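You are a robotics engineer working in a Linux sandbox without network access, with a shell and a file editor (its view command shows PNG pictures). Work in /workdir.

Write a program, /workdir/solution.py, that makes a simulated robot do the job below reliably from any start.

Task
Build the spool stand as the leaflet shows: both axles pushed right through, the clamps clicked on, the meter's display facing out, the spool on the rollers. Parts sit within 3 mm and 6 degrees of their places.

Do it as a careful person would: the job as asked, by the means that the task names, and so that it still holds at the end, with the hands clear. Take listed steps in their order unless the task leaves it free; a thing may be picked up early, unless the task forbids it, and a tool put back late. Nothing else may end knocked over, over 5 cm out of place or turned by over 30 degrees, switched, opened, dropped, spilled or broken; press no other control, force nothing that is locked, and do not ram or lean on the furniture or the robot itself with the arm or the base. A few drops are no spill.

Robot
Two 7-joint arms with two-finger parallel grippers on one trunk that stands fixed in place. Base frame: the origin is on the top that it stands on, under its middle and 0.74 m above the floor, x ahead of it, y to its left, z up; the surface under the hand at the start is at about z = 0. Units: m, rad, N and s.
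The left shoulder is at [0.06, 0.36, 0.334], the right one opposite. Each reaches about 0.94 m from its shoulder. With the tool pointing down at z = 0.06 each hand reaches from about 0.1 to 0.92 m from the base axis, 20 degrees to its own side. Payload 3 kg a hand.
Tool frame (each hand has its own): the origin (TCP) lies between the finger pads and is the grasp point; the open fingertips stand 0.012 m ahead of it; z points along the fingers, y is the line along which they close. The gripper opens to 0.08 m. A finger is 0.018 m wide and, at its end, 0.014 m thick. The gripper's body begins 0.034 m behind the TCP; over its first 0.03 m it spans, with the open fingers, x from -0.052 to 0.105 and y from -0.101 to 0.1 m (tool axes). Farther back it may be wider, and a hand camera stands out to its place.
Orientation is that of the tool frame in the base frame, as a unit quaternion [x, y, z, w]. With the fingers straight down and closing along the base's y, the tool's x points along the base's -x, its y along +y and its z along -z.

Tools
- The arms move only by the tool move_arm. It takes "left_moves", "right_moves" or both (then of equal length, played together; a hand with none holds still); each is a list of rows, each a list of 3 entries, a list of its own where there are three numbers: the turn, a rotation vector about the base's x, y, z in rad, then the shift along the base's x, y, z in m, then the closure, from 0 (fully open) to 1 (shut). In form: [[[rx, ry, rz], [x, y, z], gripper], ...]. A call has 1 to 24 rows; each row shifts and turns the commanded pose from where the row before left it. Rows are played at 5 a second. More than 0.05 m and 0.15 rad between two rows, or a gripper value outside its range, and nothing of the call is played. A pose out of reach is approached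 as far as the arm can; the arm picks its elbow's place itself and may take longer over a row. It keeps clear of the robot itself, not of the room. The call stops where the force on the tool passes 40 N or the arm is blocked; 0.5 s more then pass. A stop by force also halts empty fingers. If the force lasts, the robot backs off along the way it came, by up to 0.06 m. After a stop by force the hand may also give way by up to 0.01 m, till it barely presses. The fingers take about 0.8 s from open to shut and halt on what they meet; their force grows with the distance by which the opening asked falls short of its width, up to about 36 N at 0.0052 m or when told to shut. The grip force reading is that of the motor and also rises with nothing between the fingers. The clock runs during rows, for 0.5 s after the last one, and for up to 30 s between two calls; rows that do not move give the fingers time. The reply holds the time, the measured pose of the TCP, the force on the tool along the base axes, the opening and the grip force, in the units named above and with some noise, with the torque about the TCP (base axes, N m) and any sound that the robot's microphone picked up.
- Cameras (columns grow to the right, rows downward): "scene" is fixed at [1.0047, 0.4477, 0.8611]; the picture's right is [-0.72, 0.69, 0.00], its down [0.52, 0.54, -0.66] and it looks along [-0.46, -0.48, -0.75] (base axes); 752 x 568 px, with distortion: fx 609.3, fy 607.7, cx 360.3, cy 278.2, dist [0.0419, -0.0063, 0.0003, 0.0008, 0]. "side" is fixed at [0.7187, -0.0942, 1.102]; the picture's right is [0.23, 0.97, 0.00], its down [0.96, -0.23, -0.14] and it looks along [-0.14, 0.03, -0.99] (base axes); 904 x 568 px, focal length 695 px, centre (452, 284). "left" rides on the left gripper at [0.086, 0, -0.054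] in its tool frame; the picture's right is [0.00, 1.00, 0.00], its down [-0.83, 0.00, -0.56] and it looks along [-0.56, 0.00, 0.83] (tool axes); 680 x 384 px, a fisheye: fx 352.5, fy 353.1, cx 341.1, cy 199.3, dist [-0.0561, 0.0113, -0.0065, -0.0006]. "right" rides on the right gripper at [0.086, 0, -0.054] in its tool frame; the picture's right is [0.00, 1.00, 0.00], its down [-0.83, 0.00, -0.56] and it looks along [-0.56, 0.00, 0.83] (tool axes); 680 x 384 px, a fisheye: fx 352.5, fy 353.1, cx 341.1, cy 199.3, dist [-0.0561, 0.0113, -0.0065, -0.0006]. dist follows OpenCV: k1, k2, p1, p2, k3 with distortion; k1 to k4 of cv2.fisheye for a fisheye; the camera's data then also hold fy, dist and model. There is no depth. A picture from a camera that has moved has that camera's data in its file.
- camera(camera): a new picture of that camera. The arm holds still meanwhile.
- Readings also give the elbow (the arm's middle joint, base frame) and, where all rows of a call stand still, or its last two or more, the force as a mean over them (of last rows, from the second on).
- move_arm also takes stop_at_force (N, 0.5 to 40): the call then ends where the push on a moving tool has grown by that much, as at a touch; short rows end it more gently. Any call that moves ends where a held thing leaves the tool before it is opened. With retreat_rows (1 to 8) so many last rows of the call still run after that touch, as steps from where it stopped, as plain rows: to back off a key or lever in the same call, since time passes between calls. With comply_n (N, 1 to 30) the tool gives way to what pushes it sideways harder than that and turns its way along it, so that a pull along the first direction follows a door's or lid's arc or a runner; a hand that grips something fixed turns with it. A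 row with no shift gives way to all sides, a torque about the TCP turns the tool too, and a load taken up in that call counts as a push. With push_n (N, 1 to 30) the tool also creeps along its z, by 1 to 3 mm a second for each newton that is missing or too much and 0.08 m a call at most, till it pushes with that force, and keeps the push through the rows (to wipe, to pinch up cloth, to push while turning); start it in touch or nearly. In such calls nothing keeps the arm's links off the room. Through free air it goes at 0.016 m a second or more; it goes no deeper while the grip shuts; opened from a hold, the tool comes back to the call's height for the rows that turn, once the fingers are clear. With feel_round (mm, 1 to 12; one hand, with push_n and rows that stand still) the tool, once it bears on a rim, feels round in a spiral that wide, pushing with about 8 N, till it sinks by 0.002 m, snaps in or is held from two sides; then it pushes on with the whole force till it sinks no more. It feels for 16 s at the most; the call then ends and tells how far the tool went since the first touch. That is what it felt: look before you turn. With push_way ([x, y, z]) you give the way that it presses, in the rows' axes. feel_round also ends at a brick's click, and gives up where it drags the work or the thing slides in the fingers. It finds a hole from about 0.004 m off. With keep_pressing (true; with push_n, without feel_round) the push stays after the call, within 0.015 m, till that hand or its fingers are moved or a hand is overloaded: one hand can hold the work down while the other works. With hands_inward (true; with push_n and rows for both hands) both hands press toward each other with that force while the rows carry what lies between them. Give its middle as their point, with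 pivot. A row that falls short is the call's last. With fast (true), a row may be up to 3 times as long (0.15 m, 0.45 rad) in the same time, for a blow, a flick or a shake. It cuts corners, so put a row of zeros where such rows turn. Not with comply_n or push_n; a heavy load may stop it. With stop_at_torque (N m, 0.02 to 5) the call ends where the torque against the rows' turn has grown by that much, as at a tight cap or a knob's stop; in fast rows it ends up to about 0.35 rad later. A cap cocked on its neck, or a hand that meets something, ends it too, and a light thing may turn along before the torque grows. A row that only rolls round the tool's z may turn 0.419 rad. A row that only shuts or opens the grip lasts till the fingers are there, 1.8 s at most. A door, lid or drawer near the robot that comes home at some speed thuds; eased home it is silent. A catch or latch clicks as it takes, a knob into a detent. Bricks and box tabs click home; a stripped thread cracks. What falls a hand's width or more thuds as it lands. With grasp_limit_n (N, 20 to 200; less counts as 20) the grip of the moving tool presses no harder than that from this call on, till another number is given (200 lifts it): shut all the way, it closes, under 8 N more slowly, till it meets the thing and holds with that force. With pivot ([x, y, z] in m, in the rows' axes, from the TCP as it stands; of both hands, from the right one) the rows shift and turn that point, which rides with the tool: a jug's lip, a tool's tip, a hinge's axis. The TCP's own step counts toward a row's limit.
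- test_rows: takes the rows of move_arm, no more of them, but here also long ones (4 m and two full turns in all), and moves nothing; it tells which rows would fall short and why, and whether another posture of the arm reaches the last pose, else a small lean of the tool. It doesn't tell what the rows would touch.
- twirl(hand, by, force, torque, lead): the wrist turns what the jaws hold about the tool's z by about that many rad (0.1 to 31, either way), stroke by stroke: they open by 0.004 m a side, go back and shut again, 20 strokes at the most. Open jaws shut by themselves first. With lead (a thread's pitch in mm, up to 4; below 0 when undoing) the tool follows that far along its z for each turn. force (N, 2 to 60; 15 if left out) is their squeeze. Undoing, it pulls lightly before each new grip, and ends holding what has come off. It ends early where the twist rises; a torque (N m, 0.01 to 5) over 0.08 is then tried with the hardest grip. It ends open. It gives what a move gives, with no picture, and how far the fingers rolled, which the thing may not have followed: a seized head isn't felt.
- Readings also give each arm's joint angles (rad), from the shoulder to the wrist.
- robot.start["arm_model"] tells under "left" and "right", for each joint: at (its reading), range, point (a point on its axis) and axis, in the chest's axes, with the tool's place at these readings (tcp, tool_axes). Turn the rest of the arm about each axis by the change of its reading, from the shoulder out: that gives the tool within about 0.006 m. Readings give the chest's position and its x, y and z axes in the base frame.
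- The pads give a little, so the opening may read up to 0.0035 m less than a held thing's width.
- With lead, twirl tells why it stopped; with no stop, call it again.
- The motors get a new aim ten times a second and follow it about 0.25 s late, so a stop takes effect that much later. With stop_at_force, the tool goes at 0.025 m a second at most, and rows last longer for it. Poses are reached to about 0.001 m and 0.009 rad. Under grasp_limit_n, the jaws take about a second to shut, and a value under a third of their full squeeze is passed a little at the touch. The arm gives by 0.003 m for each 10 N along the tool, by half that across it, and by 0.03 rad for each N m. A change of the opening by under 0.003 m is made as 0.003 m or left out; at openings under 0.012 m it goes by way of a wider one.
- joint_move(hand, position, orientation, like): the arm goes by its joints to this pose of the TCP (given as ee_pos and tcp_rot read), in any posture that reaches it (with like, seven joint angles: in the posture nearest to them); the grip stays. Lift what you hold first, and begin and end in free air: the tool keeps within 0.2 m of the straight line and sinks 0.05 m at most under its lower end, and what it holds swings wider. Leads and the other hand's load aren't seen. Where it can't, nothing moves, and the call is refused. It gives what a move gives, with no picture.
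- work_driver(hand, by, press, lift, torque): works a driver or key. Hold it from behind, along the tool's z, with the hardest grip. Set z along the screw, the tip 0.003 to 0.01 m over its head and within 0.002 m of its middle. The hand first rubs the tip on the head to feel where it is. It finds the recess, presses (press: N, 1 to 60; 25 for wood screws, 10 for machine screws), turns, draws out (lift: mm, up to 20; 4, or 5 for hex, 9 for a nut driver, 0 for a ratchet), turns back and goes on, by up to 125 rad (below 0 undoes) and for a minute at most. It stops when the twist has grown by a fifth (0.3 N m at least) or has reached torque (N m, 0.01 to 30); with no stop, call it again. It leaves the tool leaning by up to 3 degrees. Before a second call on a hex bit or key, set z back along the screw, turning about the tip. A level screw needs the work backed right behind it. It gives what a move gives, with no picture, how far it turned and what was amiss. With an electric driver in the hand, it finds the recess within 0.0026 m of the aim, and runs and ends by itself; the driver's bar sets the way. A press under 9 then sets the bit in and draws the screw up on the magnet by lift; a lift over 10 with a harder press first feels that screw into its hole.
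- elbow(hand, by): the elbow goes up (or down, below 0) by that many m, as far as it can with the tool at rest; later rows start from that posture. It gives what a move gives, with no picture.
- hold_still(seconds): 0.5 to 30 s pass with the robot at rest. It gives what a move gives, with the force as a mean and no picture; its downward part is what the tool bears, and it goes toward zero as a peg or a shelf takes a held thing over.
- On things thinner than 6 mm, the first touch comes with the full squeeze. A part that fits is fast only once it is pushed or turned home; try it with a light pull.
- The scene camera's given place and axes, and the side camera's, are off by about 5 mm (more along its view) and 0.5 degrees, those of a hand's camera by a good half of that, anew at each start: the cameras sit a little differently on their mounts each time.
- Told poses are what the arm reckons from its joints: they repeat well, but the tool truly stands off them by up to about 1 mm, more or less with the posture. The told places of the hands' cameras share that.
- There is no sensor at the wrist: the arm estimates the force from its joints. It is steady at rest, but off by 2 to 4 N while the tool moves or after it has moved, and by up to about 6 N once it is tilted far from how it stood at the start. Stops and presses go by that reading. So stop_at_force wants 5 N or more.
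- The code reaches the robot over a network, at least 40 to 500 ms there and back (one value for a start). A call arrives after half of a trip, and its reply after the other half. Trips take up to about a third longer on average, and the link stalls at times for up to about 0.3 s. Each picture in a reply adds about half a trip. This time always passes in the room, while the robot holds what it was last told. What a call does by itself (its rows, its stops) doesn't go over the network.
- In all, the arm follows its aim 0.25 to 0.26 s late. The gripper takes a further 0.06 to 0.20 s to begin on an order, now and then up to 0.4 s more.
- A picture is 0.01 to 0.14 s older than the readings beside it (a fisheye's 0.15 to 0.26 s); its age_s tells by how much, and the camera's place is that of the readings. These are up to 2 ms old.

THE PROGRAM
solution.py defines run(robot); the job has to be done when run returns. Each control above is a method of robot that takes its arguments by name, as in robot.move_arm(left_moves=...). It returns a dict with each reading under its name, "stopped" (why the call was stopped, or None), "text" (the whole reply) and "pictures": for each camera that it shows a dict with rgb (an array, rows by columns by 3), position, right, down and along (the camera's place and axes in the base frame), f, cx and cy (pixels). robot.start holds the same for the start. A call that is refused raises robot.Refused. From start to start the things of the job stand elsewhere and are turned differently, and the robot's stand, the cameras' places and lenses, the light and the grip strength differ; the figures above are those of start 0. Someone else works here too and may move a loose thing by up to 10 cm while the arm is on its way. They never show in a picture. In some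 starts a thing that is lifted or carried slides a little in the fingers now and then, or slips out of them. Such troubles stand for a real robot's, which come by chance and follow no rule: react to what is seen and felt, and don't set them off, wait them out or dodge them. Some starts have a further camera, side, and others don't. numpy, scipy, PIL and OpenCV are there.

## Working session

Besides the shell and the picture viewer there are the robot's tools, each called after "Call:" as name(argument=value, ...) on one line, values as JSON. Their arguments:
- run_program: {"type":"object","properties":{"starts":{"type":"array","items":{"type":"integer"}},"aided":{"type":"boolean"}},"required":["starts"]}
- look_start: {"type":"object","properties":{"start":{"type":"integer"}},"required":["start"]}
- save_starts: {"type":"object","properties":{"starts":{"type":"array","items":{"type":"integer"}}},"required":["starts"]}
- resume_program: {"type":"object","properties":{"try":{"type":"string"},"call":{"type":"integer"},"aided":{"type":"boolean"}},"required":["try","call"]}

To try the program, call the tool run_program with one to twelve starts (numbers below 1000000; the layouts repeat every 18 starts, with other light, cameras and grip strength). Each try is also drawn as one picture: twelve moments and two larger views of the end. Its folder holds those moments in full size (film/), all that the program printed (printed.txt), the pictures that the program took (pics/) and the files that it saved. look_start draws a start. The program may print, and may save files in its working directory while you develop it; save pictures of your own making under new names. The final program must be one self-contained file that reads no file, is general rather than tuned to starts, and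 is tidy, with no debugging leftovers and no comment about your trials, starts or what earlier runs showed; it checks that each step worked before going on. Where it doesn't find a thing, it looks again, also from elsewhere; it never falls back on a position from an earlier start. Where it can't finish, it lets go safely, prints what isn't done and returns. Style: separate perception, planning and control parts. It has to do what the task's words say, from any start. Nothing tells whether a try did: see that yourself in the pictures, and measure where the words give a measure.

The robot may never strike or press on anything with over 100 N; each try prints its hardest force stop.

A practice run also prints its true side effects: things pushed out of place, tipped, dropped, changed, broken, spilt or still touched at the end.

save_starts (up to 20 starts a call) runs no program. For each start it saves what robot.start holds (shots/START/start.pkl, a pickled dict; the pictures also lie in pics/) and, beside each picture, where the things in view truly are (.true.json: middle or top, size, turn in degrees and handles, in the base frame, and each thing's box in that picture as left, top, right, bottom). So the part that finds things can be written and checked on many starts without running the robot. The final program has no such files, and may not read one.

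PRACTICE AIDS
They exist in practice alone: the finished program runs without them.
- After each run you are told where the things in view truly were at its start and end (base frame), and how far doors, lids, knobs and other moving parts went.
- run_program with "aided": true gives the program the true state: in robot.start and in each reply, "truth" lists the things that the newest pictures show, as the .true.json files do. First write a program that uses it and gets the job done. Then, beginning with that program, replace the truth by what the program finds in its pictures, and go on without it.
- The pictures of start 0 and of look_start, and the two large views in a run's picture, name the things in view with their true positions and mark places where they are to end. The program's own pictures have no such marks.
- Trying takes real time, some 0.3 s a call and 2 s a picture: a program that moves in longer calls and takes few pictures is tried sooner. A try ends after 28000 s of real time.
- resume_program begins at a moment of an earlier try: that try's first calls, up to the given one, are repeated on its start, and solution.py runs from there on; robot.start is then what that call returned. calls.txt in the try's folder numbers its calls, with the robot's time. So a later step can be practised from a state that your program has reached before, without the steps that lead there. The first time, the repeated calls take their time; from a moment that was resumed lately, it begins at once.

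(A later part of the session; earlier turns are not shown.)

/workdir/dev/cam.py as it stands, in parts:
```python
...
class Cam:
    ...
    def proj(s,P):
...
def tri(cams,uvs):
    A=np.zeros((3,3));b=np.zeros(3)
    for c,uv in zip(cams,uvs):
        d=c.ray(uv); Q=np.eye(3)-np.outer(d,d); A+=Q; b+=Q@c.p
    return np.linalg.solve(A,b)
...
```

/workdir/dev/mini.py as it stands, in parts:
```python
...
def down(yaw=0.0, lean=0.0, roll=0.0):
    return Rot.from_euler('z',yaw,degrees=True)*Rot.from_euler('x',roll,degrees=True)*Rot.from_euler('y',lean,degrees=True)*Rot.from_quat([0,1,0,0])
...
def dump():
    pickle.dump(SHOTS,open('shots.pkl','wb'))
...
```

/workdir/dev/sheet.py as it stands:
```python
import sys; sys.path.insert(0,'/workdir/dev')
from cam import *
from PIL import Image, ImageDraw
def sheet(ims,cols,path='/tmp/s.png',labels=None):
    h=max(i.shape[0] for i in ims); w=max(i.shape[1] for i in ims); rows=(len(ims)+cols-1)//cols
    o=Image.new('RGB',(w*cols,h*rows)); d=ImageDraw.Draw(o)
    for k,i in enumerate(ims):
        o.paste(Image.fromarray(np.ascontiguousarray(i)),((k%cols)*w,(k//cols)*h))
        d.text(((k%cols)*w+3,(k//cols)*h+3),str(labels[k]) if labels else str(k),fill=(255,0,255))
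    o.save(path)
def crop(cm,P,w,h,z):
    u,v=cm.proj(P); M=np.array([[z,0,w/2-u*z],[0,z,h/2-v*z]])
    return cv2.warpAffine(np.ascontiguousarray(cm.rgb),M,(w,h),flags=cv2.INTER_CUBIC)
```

View /tmp/s.png

```text
The path /tmp/s.png does not exist. Please provide a valid path.
```

```bash
cd /workdir; cat > /tmp/a.py <<'E'
import sys; sys.path.insert(0,'/workdir/dev')
from sheet import *
S=pickle.load(open('runs/005_start0/shots.pkl','rb'))
print(S[0]['r'].keys(), [(i,s['tag']) for i,s in enumerate(S)])
ids=[1,3,7,9]
sheet([crop(Cam(S[i]['pic']),[0.505,0,0.02],900,640,2.0) for i in ids],2,labels=ids)
E
python3 /tmp/a.py
```

```text
dict_keys(['stopped', 'text', 'taken', 'truth']) [(0, 'base'), (1, 'base'), (2, 'base'), (3, 'base'), (4, 'base'), (5, 'base'), (6, 'base'), (7, 'base'), (8, 'base'), (9, 'base'), (10, 'base'), (11, 'base'), (12, 'base'), (13, 'base'), (14, 'base'), (15, 'axle'), (16, 'axle'), (17, 'axle'), (18, 'meter'), (19, 'meter'), (20, 'meter'), (21, 'spool'), (22, 'spool'), (23, 'spool'), (24, 'cheek'), (25, 'cheek'), (26, 'cheek'), (27, 'cheek'), (28, 'cheek'), (29, 'clamp'), (30, 'clamp'), (31, 'clamp'), (32, 'clamp'), (33, 'clamp'), (34, 'roller'), (35, 'roller'), (36, 'roller'), (37, 'roller'), (38, 'roller'), (39, 'bearing'), (40, 'bearing'), (41, 'bearing'), (42, 'bearing'), (43, 'bearing'), (44, 'cart'), (45, 'cart'), (46, 'cart'), (47, 'cart'), (48, 'cart'), (49, 'guide'), (50, 'guide'), (51, 'guide'), (52, 'guide'), (53, 'guide')]
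```

View /tmp/s.png

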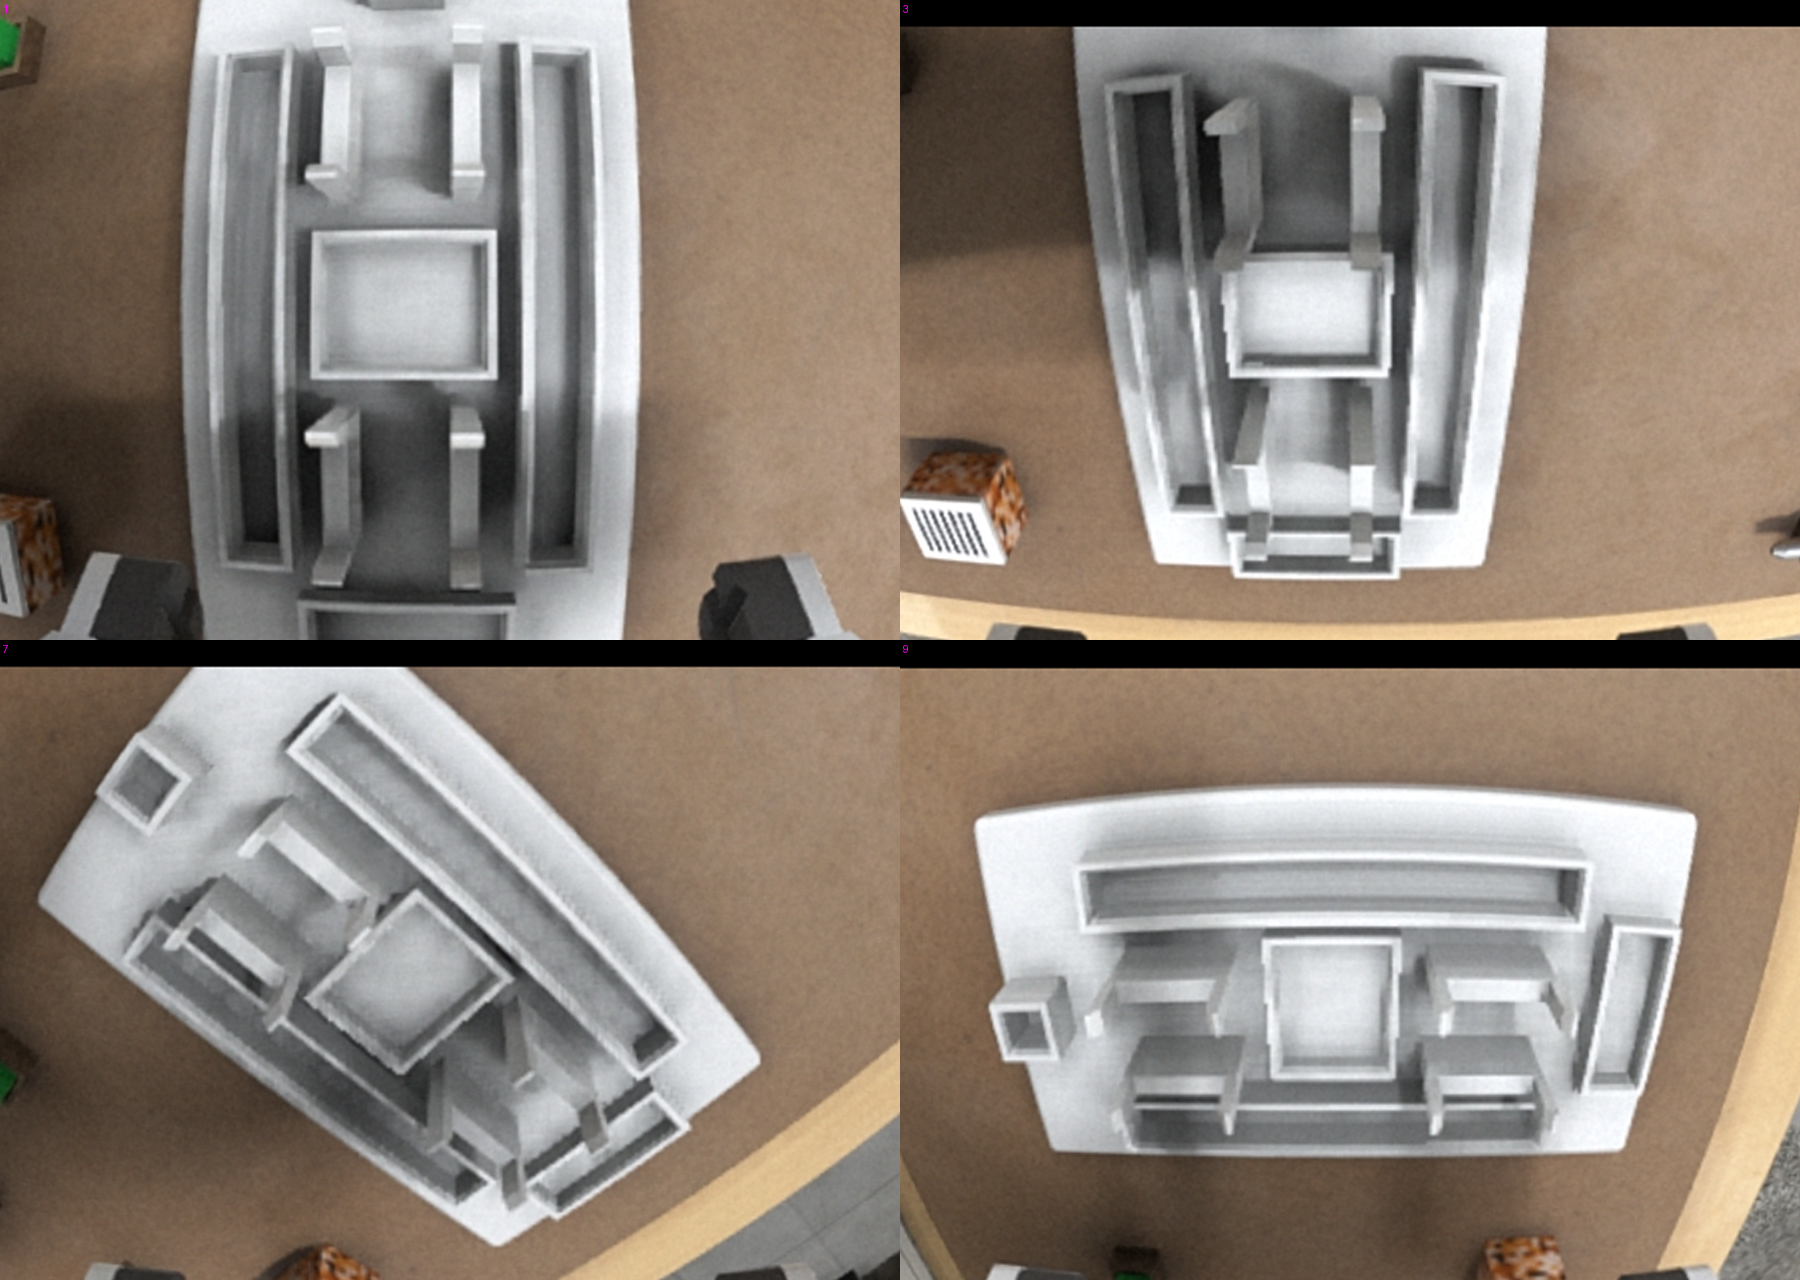

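```bash
cd /workdir; cat > /tmp/a.py <<'E'
import sys; sys.path.insert(0,'/workdir/dev')
from sheet import *
S=pickle.load(open('runs/005_start0/shots.pkl','rb'))
L=[(24,[0.55,-0.405,0.03]),(25,[0.55,-0.405,0.03]),(26,[0.55,-0.405,0.03]),(27,[0.55,-0.405,0.03]),(31,[0.395,-0.405,0.022]),(33,[0.395,-0.405,0.022])]
sheet([crop(Cam(S[i]['pic']),P,900,420,2.6) for i,P in L],2,labels=[l[0] for l in L])
E
python3 /tmp/a.py
```

```text
(no output)
```

View /tmp/s.png

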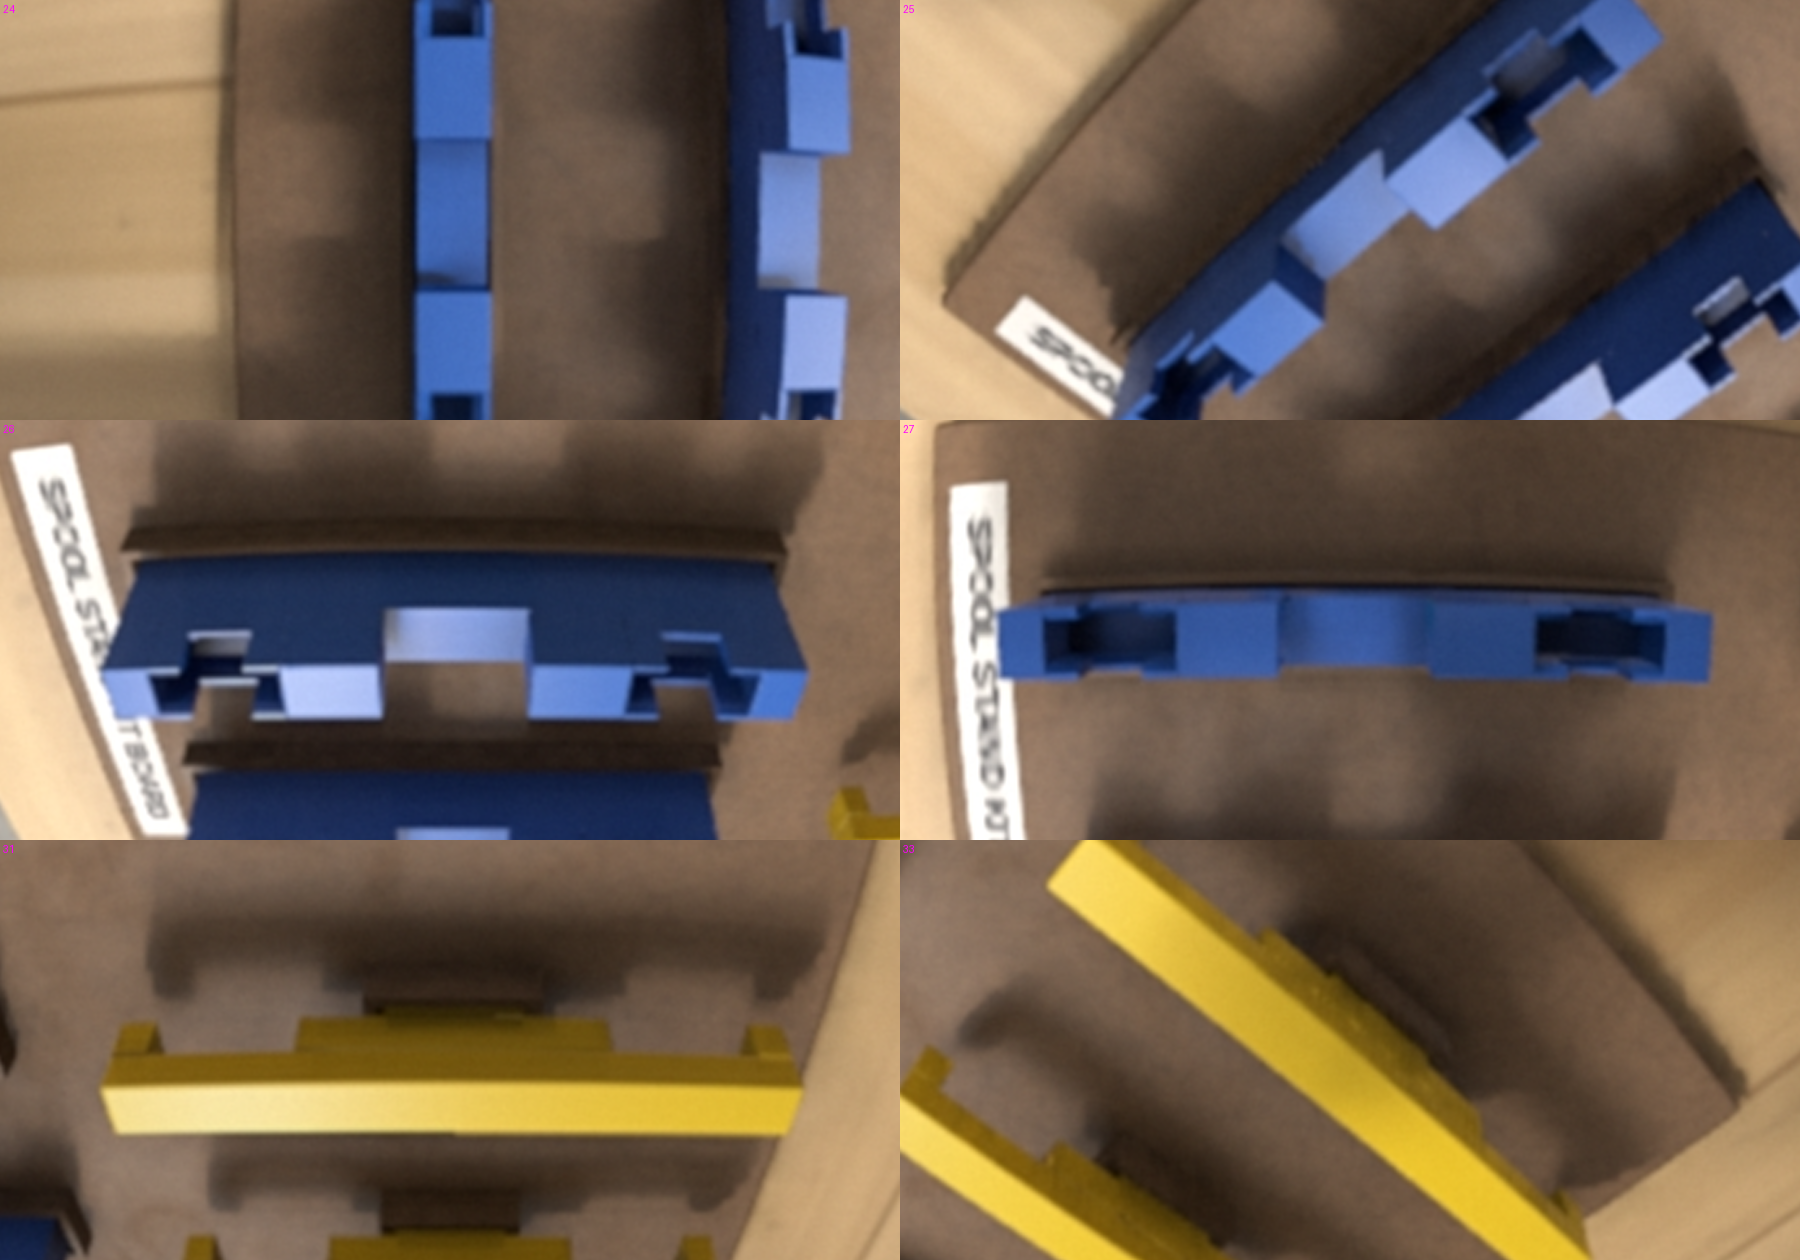

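```bash
cd /workdir; cat > /tmp/a.py <<'E'
import sys; sys.path.insert(0,'/workdir/dev')
from sheet import *
S=pickle.load(open('runs/005_start0/shots.pkl','rb'))
ro=[0.429,-0.235,0.026];be=[0.589,-0.265,0.019];ca=[0.57,-0.135,0.022];gu=[0.42,-0.135,0.05];ax=[0.594,0.222,0.021];me=[0.553,0.408,0.024];sp=[0.41,0.32,0.08]
L=[(35,ro,3),(36,ro,3),(38,ro,3),(39,be,5),(40,be,5),(41,be,5),(45,ca,3),(46,ca,3),(50,gu,2.5),(51,gu,2.5),(15,ax,1.9),(16,ax,2),(18,me,3),(19,me,3),(21,sp,1.1),(22,sp,1.1)]
def br(i): return (255*(i/255.)**0.7).astype(np.uint8)
sheet([br(crop(Cam(S[i]['pic']),P,450,350,z)) for i,P,z in L],4,labels=[l[0] for l in L])
E
python3 /tmp/a.py
```

```text
(no output)
```

View /tmp/s.png

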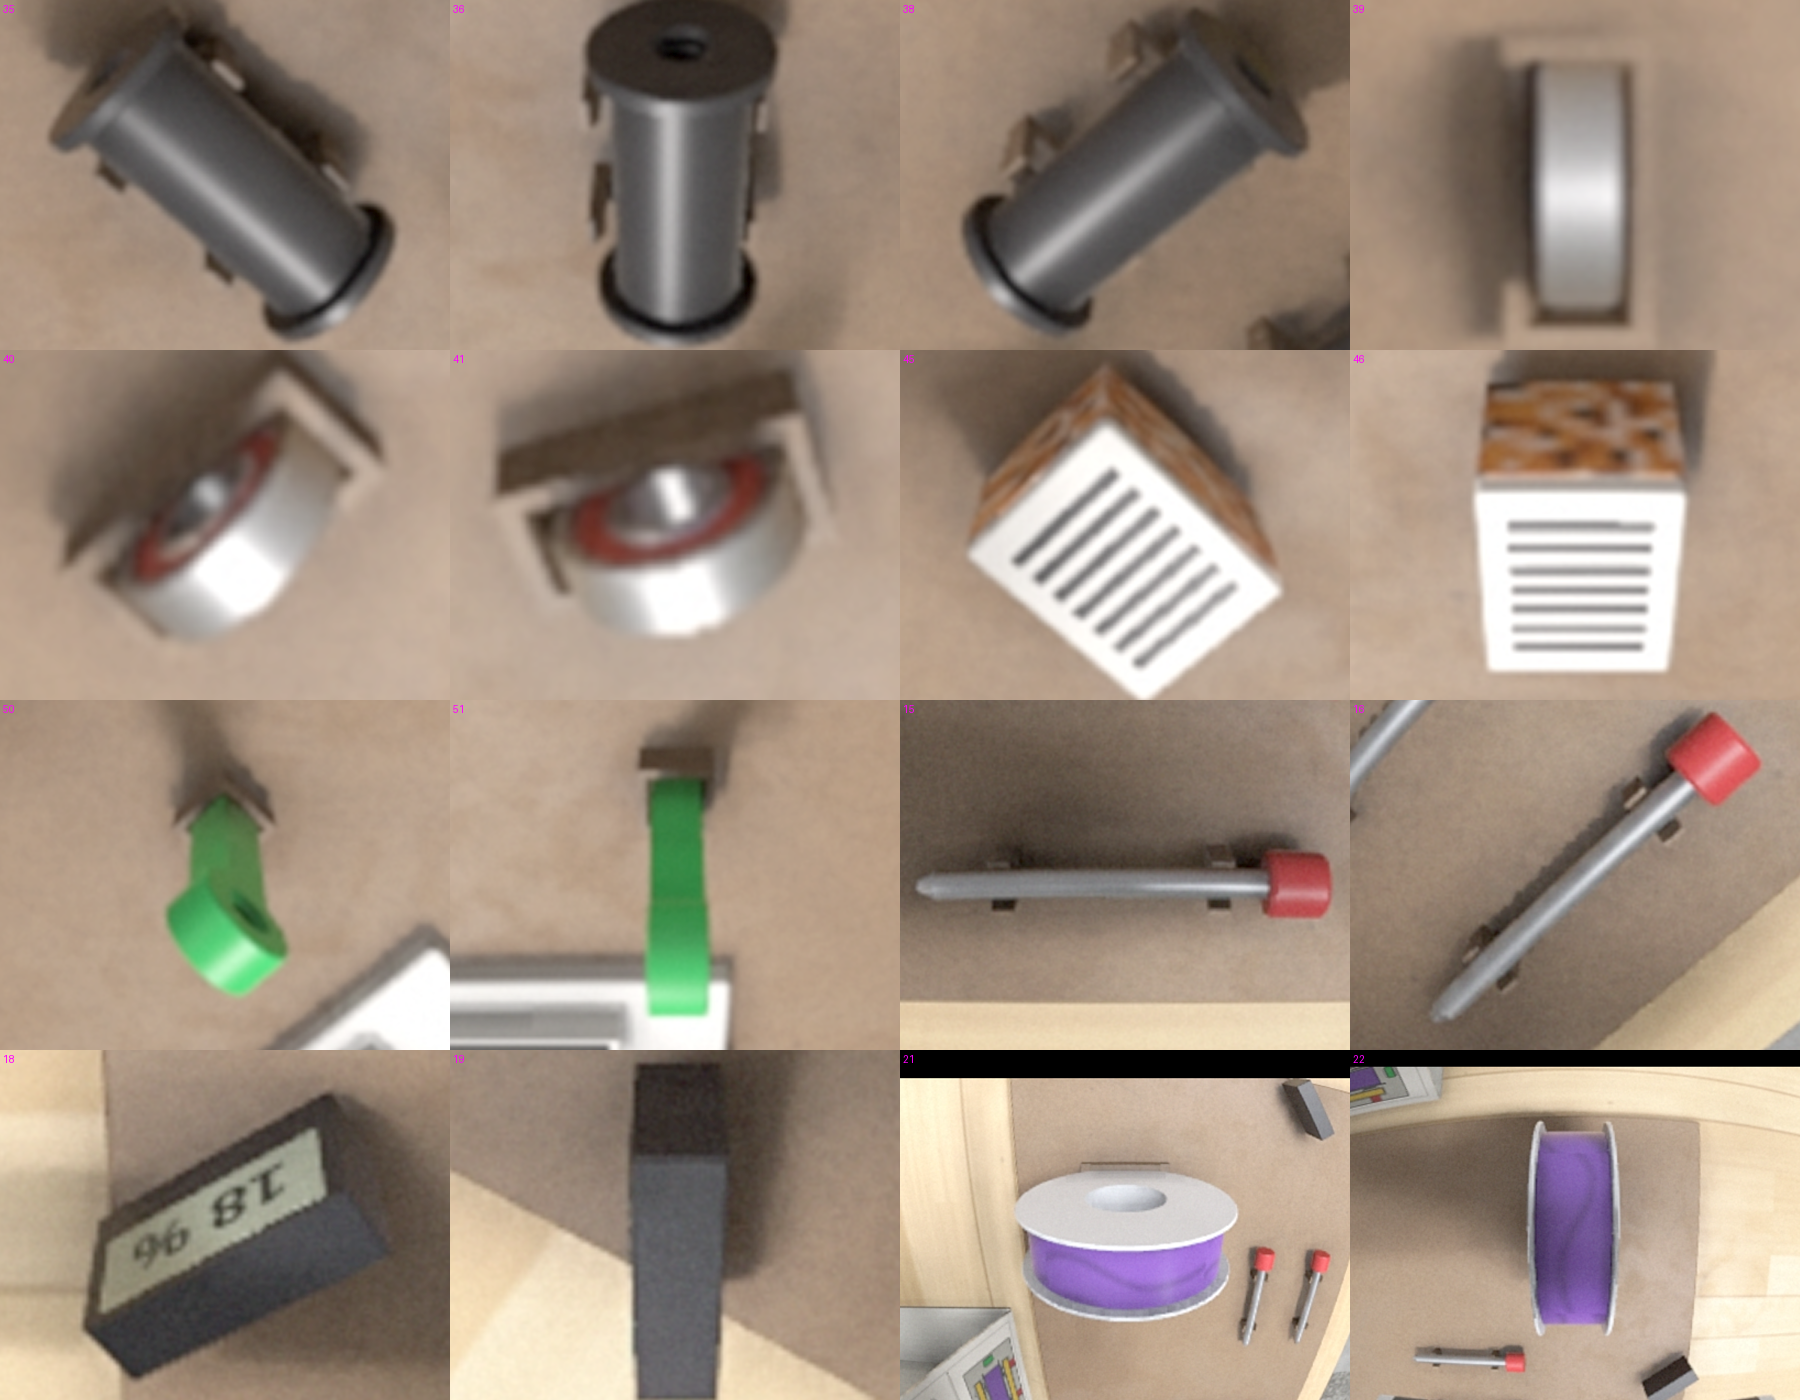

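```bash
cd /workdir; ls runs/005_start0/film; grep -n -i -E "block|stop" runs/005_start0/calls.txt; python3 -c "
from PIL import Image
a=Image.open('runs/005_start0/film.png'); print(a.size)
"
```

```text
00_0s.png
01_18s.png
02_31s.png
03_50s.png
04_61s.png
05_82s.png
06_94s.png
07_112s.png
08_126s.png
09_155s.png
10_175s.png
11_198s.png
(1280, 1000)
```

View /workdir/runs/005_start0/film.png

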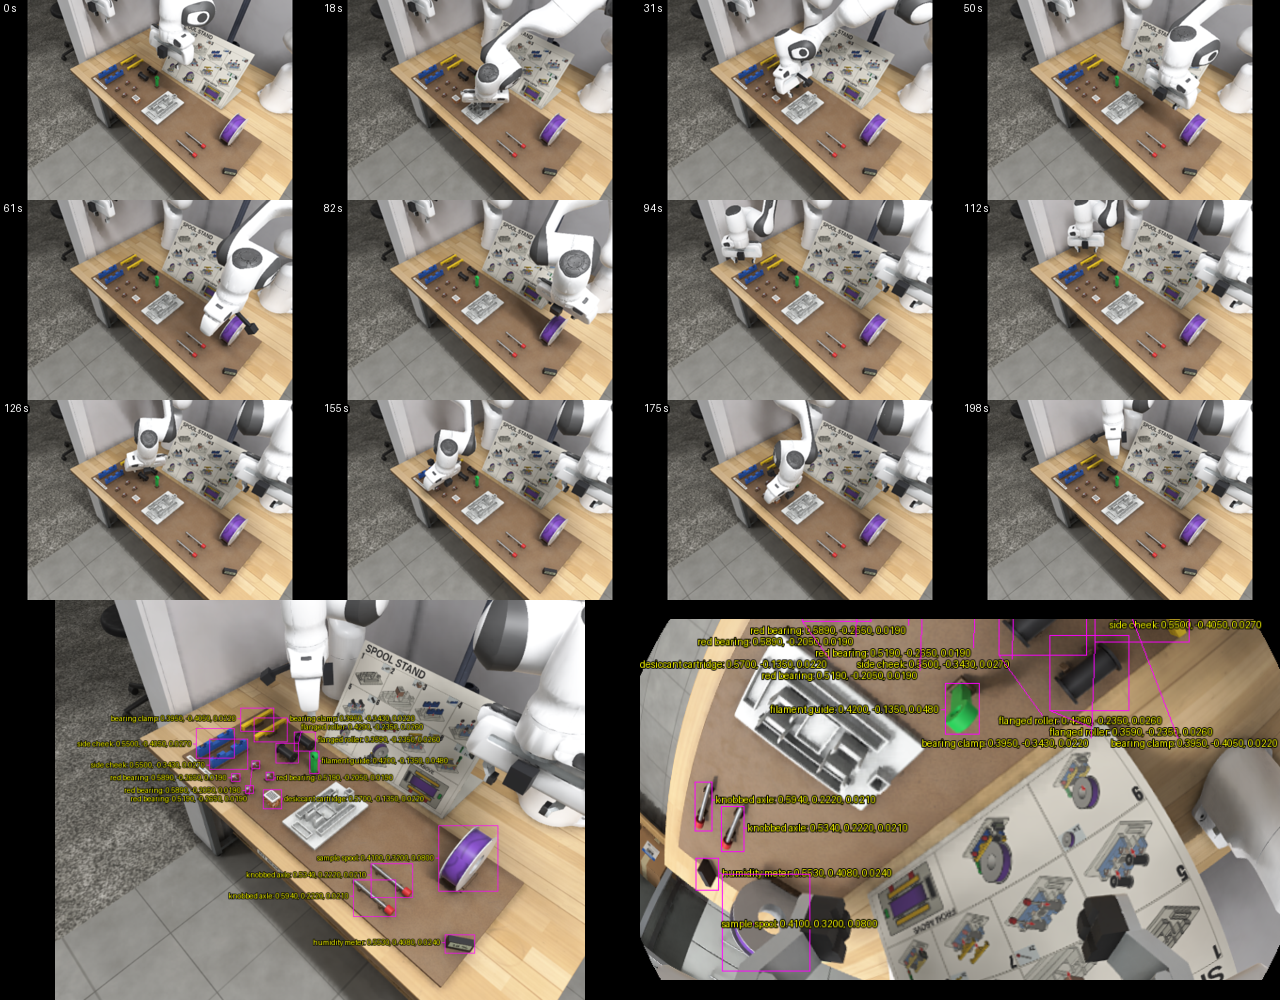

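```bash
cd /workdir
cat > /tmp/a.py <<'E'
import sys; sys.path.insert(0,'/workdir/dev')
from sheet import *
S=pickle.load(open('runs/005_start0/shots.pkl','rb'))
C=[Cam(s['pic']) for s in S]
def un(i,pt):
    u,v=C[i].proj([0.505,0,0.02]); return ((pt[0]%900-450)/2+u,(pt[1]%640-320)/2+v)
def T(name,**k):
    ids=[int(a[1:]) for a in k]; P=tri([C[i] for i in ids],[un(i,k[f'v{i}']) for i in ids]); print(name,np.round(P*1000,1))
T('plate -x -y',v7=(38,899),v9=(1052,1151))
T('plate +x -y',v7=(497,1247),v9=(1622,1151),v3=(1155,564))
T('plate +x +y',v7=(761,1061),v9=(1697,820),v3=(1484,565))
T('pocket +x+y',v1=(497,379),v7=(513,979),v9=(1402,938),v3=(1390,377))
T('pocket -x-y',v1=(312,230),v7=(306,1001),v9=(1273,1080))
T('slot+ -x+y',v1=(598,44),v7=(340,695),v9=(1076,866),v3=(1505,76))
T('slot+ +x-y',v1=(517,568),v7=(643,1078),v9=(1583,929),v3=(1404,515))
T('slot- -x-y',v1=(219,53),v7=(124,962),v3=(1105,88))
T('meter +x+y',v7=(689,1126),v9=(1679,930),v3=(1398,577))
T('meter -x-y',v1=(299,601),v9=(1582,1093),v3=(1230,533))
T('guide -x-y',v7=(97,793),v9=(1003,1060))
T('guide +x+y',v7=(191,780),v9=(1053,1006))
T('prong',v1=(468,177),v7=(358,940),v9=(1216,1025))
T('prong2',v1=(468,35),v7=(246,850),v9=(1094,1025))
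T('seat',v1=(468,68),v7=(283,817),v9=(1117,992))
E
python3 /tmp/a.py
```

```text
plate -x -y [403.3 -65.6  23.2]
plate +x -y [598.  -69.1  20.6]
plate +x +y [596.7  46.3  21.9]
pocket +x+y [518.   10.6  28.5]
pocket -x-y [483.3 -32.3  29.1]
slot+ -x+y [437.1  34.7  32.3]
slot+ +x-y [563.9  16.4  32.6]
slot- -x-y [437.1 -57.5  30.1]
meter +x+y [593.6  16.1  29.3]
meter -x-y [574.4 -38.1  29.1]
guide -x-y [406.2 -18.3  39.7]
guide +x+y [423.3  -4.2  33. ]
prong [475.7   3.   58. ]
prong2 [445.9   2.9  57.5]
seat [447.    4.3  40. ]
```

```bash
cd /workdir; cat > dev/fitdim.py <<'E'
"""dev tool: fit model dimensions + hand-eye from many views"""
import sys; sys.path.insert(0,'/workdir/dev')
from sheet import *
from scipy.spatial.transform import Rotation as Rot
from scipy.ndimage import gaussian_filter1d
import copy
def box(x0,x1,y0,y1,z0,z1): return (-1,(x0+x1)/2,(y0+y1)/2,(z0+z1)/2,abs(x1-x0)/2,abs(y1-y0)/2,abs(z1-z0)/2)
def cyl(axis,c,r,a0,a1):
    c=list(c); c[axis]=(a0+a1)/2; h=[r,r,r]; h[axis]=abs(a1-a0)/2; return (axis,*c,*h)
def tray(cx,cy,hx,hy,t,z0,z1):
    return [box(cx-hx-t,cx+hx+t,cy+s*hy,cy+s*(hy+t),z0,z1) for s in(-1,1)]+[box(cx+s*hx,cx+s*(hx+t),cy-hy,cy+hy,z0,z1) for s in(-1,1)]
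def inside(S,P):
    q=np.abs(P[:,None]-S[:,1:4])/S[:,4:7]; ok=q.max(2)<1
    for j in np.where(S[:,0]>=0)[0]:
        a=int(S[j,0]); ok[:,j]&=(np.delete(q[:,j],a,1)**2).sum(1)<1
    return ok.any(1)
def recipes(S,step=2.0):
    I=[];U=[];T=[]
    for j,s in enumerate(S):
        if s[0]<0:
            for a in range(3):
                n=max(1,int((2*s[4+a]-1.5)/step)); b,c=[k for k in range(3) if k!=a]
                if s[4+a]<1.4: continue
                for sb in(-1,1):
                    for sc in(-1,1):
                        u=np.zeros((n,3)); u[:,a]=((np.arange(n)+.5)/n*2-1)*(1-.75/s[4+a]); u[:,b]=sb;u[:,c]=sc
                        I+=[j]*n;U+=list(u);T+=[np.eye(3)[a]]*n
        else:
            a=int(s[0]); b,c=[k for k in range(3) if k!=a]; n=int(6.28*s[4+b]/step*1.5); t=np.arange(n)*2*np.pi/n
            for sa in(-1,1):
                u=np.zeros((n,3));u[:,a]=sa;u[:,b]=np.cos(t);u[:,c]=np.sin(t); w=np.zeros((n,3));w[:,b]=-np.sin(t);w[:,c]=np.cos(t)
                I+=[j]*n;U+=list(u);T+=list(w)
    I=np.array(I);U=np.array(U);T=np.array(T); P=S[I,1:4]+U*S[I,4:7]
    n1=np.zeros_like(P); ax=np.where(S[I,0]>=0,S[I,0],(np.abs(T).argmax(1)+1)%3).astype(int); n1[np.arange(len(P)),ax]=1; n2=np.cross(T,n1)
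    cnt=sum(inside(S,P+0.05*(a*n1+b*n2)).astype(int) for a in(-1,1) for b in(-1,1))
    k=(cnt==1)|(cnt==3)
    return I[k],U[k],T[k]
def sil(S,eye,step=2.0):
    I=[];U=[];T=[]
    for j,s in enumerate(S):
        if s[0]<0: continue
        a=int(s[0]); b,c=[k for k in range(3) if k!=a]; d=(eye-s[1:4])[[b,c]]; D=np.hypot(*d)
        if D<s[4+b]*1.1: continue
        n=max(1,int((2*s[4+a]-1)/step))
        for sg in(-1,1):
            t=np.arctan2(d[1],d[0])+sg*np.arccos(s[4+b]/D); u=np.zeros((n,3));u[:,a]=(np.arange(n)+.5)/n*2-1;u[:,b]=np.cos(t);u[:,c]=np.sin(t)
            I+=[j]*n;U+=list(u);T+=[np.eye(3)[a]]*n
    return np.array(I,int),np.array(U).reshape(-1,3),np.array(T).reshape(-1,3)
def hidden(S,eye,P,eps=0.15):
    H=np.maximum(S[:,4:7]-eps,0.01); o=(eye-S[:,1:4])/H; d=(P-eye)[:,None]/H+1e-12
    t0=(-1-o)/d;t1=(1-o)/d; lo=np.minimum(t0,t1).max(2);hi=np.maximum(t0,t1).min(2)
    for j in np.where(S[:,0]>=0)[0]:
        k=[i for i in range(3) if i!=S[j,0]]; dd=d[:,j][:,k];oo=o[j,k]; A=(dd**2).sum(1);B=dd@oo;D=B*B-A*(oo@oo-1); r=np.sqrt(np.maximum(D,0))
        lo[:,j]=np.maximum(lo[:,j],(-B-r)/A);hi[:,j]=np.where(D>0,np.minimum(hi[:,j],(-B+r)/A),-1)
    return ((lo<hi)&(lo<1)&(hi>0)).any(1)
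def mounted(c,m):
    c=copy.copy(c); c.p=c.p+c.M.T@np.array(m[:3])/1000; c.M=Rot.from_rotvec(np.radians(m[3:])).as_matrix().T@c.M; return c
def pose(p): return Rot.from_euler('xyz',[p.get('rx',0),p.get('ry',0),p['yaw']],degrees=True).as_matrix(),np.array([p['X'],p['Y'],p['Z']])
def mnt(p): return [p[k] for k in('mx','my','mz','ma','mb','mc')]
def visible(shape,p,c,extra=None):
    S=np.array(shape(p),float); R,t=pose(p); eye=R.T@(c.p*1000-t)
    I,U,T=[np.concatenate(x) for x in zip(recipes(S),sil(S,eye))]
    P=S[I,1:4]+U*S[I,4:7]; k=~hidden(S if extra is None else np.r_[S,np.array(extra(p),float)],eye,P)
    uv=c.proj((P@R.T+t)/1000); k&=(uv[:,0]>8)&(uv[:,0]<672)&(uv[:,1]>8)&(uv[:,1]<376)
    if FING: k&=~((uv[:,1]>285)&(abs(uv[:,0]-341)>105))
    d=c.proj(((P+T*0.5)@R.T+t)/1000)-uv; l=np.linalg.norm(d,axis=1); k&=l>0.25; d/=l[:,None]+1e-9
    return I[k],U[k],uv[k],d[k]
FING=True
def find(c,uv,d,sig):
    n=d[:,::-1]*[1,-1]; s=np.arange(-3*sig-2,3*sig+2.01,0.25); im=c.rgb.astype(np.float32); pr=0
    for o in(-1.5,0,1.5):
        q=(uv[:,None]+o*d[:,None]+s[None,:,None]*n[:,None]).astype(np.float32); pr=pr+cv2.remap(im,q[...,0],q[...,1],cv2.INTER_CUBIC)/3
    g=np.linalg.norm(gaussian_filter1d(pr,2.4,axis=1,order=1),axis=2)*4
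    pk=np.zeros_like(g); pk[:,1:-1]=np.where((g[:,1:-1]>=g[:,:-2])&(g[:,1:-1]>g[:,2:]),g[:,1:-1],0)
    j=(pk*np.exp(-s**2/2/sig**2)).argmax(1).clip(1,len(s)-2); r=np.arange(len(j)); a,b,e=g[r,j-1],g[r,j],g[r,j+1]
    off=s[j]+0.25*np.clip(0.5*(a-e)/(a-2*b+e-1e-9),-1,1)
    return n,uv+n*off[:,None],np.clip((pk[r,j]-4)/12,0,1)
def fit(shape,p,free,cams,sigs=(5,4,3,2,2,1.5,1.5,1,1,1),extra=None,prior={}):
    p=dict(p); p0=dict(p)
    for sig in sigs:
        obs=[]
        for c in cams:
            cm=mounted(c,mnt(p)); I,U,uv,d=visible(shape,p,cm,extra)
            if len(I): obs.append((c,I,U)+find(c,uv,d,sig))
        def res(p):
            S=np.array(shape(p),float); R,t=pose(p)
            return np.concatenate([((mounted(c,mnt(p)).proj(((S[I,1:4]+U*S[I,4:7])@R.T+t)/1000)-tg)*n).sum(1) for c,I,U,n,tg,w in obs])
        w0=np.concatenate([o[5] for o in obs]); r=res(p)
        J=np.array([(res({**p,k:p[k]+0.01})-r)/0.01 for k in free]).T; x=np.zeros(len(free))
        pw=np.array([1/prior.get(k,5)**2 for k in free]); dp=np.array([p[k]-p0[k] for k in free])
        for it in range(5):
            e=r+J@x; w=w0/(1+(e/(0.5*sig))**2)**2; x=-np.linalg.solve(J.T@(J*w[:,None])+np.diag(pw),J.T@(w*r)+pw*dp)
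        for k,v in zip(free,x): p[k]+=v
    k=0; pv=[]
    for o in obs:
        n=len(o[1]); pv.append(round(float(np.median(np.abs(e[k:k+n][w0[k:k+n]>.5]))),2)); k+=n
    print('n',len(r),'median res per view',pv); print({k:round(float(p[k]),2) for k in free})
    return p
def draw(shape,p,c,w,h,z,extra=None,P=None,gam=1):
    cm=mounted(c,mnt(p)); P=pose(p)[1]/1000 if P is None else P; im=crop(cm,P,w,h,z); im=(255*(im/255.)**gam).astype(np.uint8); u0=cm.proj(P); I,U,uv,d=visible(shape,p,cm,extra)
    for q in (uv-u0)*z+[w/2,h/2]: cv2.circle(im,(int(round(q[0])),int(round(q[1]))),1,(255,0,0),-1)
    return im
M0=dict(mx=0,my=0,mz=0,ma=0,mb=0,mc=0)
MK=list(M0)
E
cat > /tmp/a.py <<'E'
import sys; sys.path.insert(0,'/workdir/dev')
from fitdim import *
S=pickle.load(open('runs/005_start0/shots.pkl','rb'))
C=[Cam(s['pic']) for s in S[:15]]
def base(p):
    g=type('P',(),p)
    s=[box(g.px0,g.px1,-g.py,g.py,-g.pt,0)]
    for k in(-1,1): s+=tray(0,k*g.sy,g.sx,g.sw,g.st,0,g.sh)
    s+=tray(0,0,g.cx,g.cy,g.ct,0,g.ch)+tray(g.ex,0,g.ew,g.ey,g.et,0,g.eh)+tray(g.gx,0,g.gw,g.gy,g.gt,0,g.gh)
    for a in(-1,1):
        for b in(-1,1):
            y0,y1=b*g.ry-g.rt,b*g.ry+g.rt
            s+=[box(a*g.rx-g.ri,a*g.rx+g.ri,y0,y1,0,g.rh)]+[box(a*g.rx+k*g.ri,a*g.rx+k*g.ro,y0,y1,0,g.rp) for k in(-1,1)]
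    return s
p=dict(M0,X=500.5,Y=-11,Z=20,yaw=-0.5,px0=-97,px1=97,py=57,pt=6,sy=36.5,sx=61,sw=7,st=2.5,sh=12,cx=15,cy=19,ct=2.5,ch=9,ex=83.5,ew=7.5,ey=24.5,et=2.5,eh=9,gx=-86,gw=6.5,gy=7.5,gt=2.5,gh=16,ry=14,rt=3,rx=40,ri=13,ro=16,rh=20,rp=37)
p=fit(base,p,MK+['X','Y','Z','yaw'],C,sigs=(8,6,5,4,3,3))
p=fit(base,p,list(p),C,sigs=(3,3,2,2,2,1.5,1.5,1,1,1,1))
pickle.dump(p,open('/tmp/pb.pkl','wb'))
sheet([draw(base,p,C[i],1000,640,2.4) for i in (7,11)],2)
E
time python3 /tmp/a.py
```

```text
n 24680 median res per view [1.86, 1.86, 1.78, 2.04, 1.83, 2.01, 1.96, 2.26, 2.44, 1.99, 2.25, 1.92, 1.96, 2.06, 2.03]
{'mx': 0.79, 'my': 1.63, 'mz': -0.08, 'ma': 0.3, 'mb': -0.16, 'mc': -0.29, 'X': 500.25, 'Y': -12.55, 'Z': 23.22, 'yaw': 0.16}
n 24508 median res per view [0.9, 0.93, 0.96, 1.06, 0.96, 1.07, 1.2, 1.05, 0.99, 1.12, 1.05, 1.11, 0.98, 0.99, 0.85]
{'mx': -0.33, 'my': 2.45, 'mz': 0.28, 'ma': 0.49, 'mb': 0.1, 'mc': -0.24, 'X': 499.98, 'Y': -11.84, 'Z': 22.88, 'yaw': -0.01, 'px0': -94.87, 'px1': 97.17, 'py': 53.93, 'pt': 9.15, 'sy': 36.63, 'sx': 61.01, 'sw': 8.43, 'st': 0.79, 'sh': 14.0, 'cx': 15.81, 'cy': 21.68, 'ct': 0.84, 'ch': 10.05, 'ex': 83.12, 'ew': 6.97, 'ey': 24.76, 'et': 2.53, 'eh': 9.7, 'gx': -85.53, 'gw': 6.79, 'gy': 6.77, 'gt': 2.58, 'gh': 17.08, 'ry': 13.05, 'rt': 2.54, 'rx': 40.34, 'ri': 12.58, 'ro': 16.39, 'rh': 21.77, 'rp': 38.0}
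real	0m19.550s
user	0m21.308s
sys	0m0.604s
```

View /tmp/s.png

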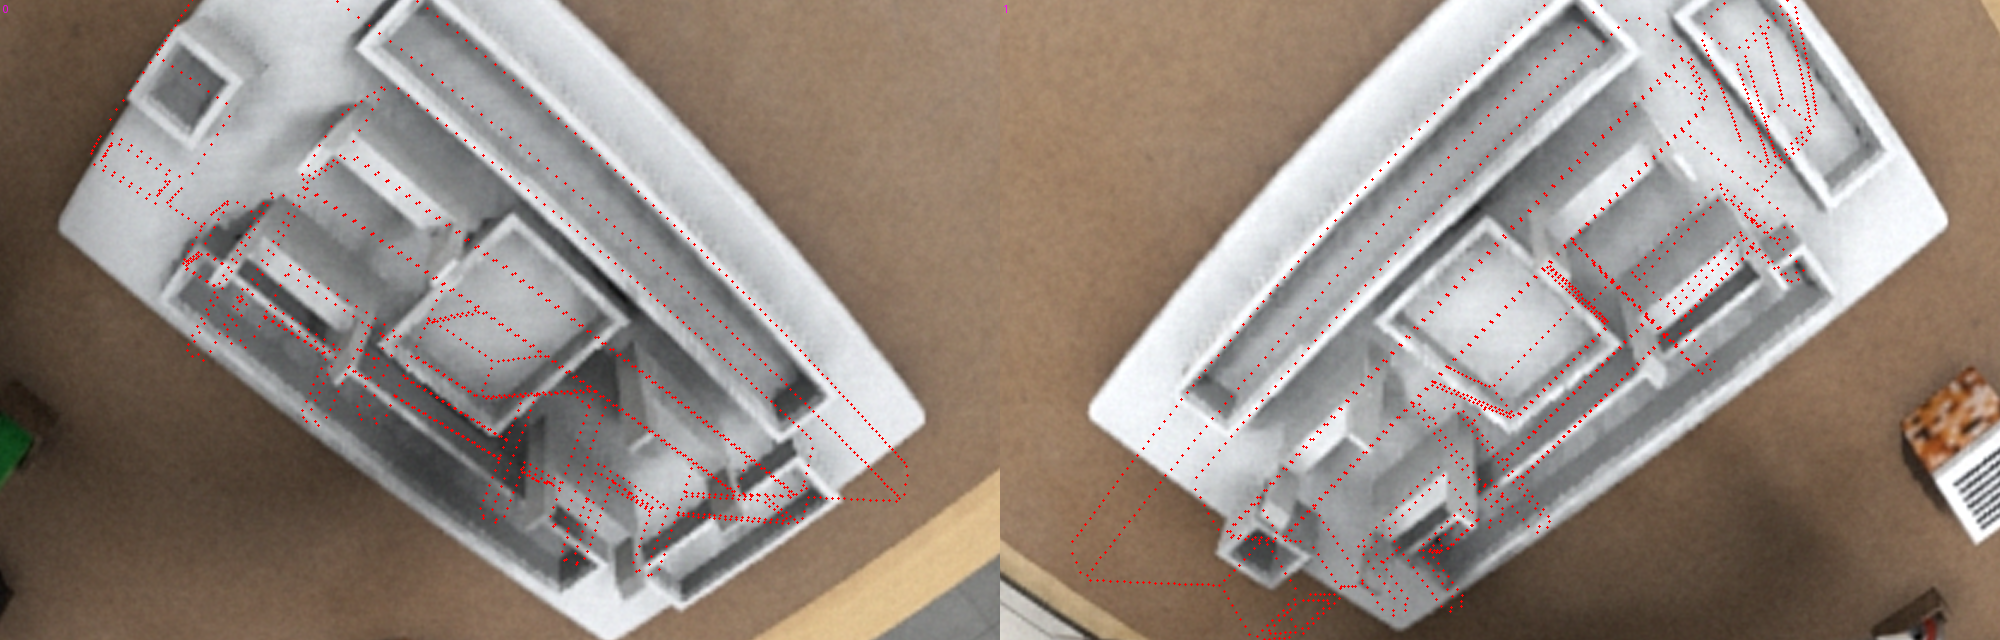

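```bash
cd /workdir; sed -i "s/p.get('rx',0),p.get('ry',0)/p.get('RX',0),p.get('RY',0)/" dev/fitdim.py; python3 /tmp/a.py; cp /tmp/a.py dev/dim_base.py
```

```text
n 28252 median res per view [0.67, 0.76, 0.84, 0.62, 0.74, 0.94, 0.65, 0.92, 0.68, 0.87, 0.79, 1.16, 0.72, 0.71, 0.97]
{'mx': -0.56, 'my': -1.68, 'mz': 3.2, 'ma': -0.05, 'mb': 0.13, 'mc': -0.14, 'X': 500.02, 'Y': -11.05, 'Z': 18.43, 'yaw': -0.03}
n 28304 median res per view [0.32, 0.31, 0.36, 0.4, 0.37, 0.37, 0.32, 0.25, 0.3, 0.3, 0.28, 0.27, 0.23, 0.33, 0.38]
{'mx': -0.55, 'my': -1.31, 'mz': 4.39, 'ma': 0.12, 'mb': 0.13, 'mc': -0.11, 'X': 500.07, 'Y': -11.02, 'Z': 16.83, 'yaw': -0.06, 'px0': -97.36, 'px1': 97.63, 'py': 57.54, 'pt': 6.81, 'sy': 35.87, 'sx': 61.22, 'sw': 7.24, 'st': 1.94, 'sh': 13.98, 'cx': 15.31, 'cy': 19.31, 'ct': 2.09, 'ch': 8.66, 'ex': 82.87, 'ew': 8.15, 'ey': 25.01, 'et': 2.26, 'eh': 9.73, 'gx': -84.83, 'gw': 7.04, 'gy': 7.04, 'gt': 2.17, 'gh': 17.8, 'ry': 13.99, 'rt': 2.97, 'rx': 39.94, 'ri': 12.64, 'ro': 15.7, 'rh': 22.55, 'rp': 38.59}
```

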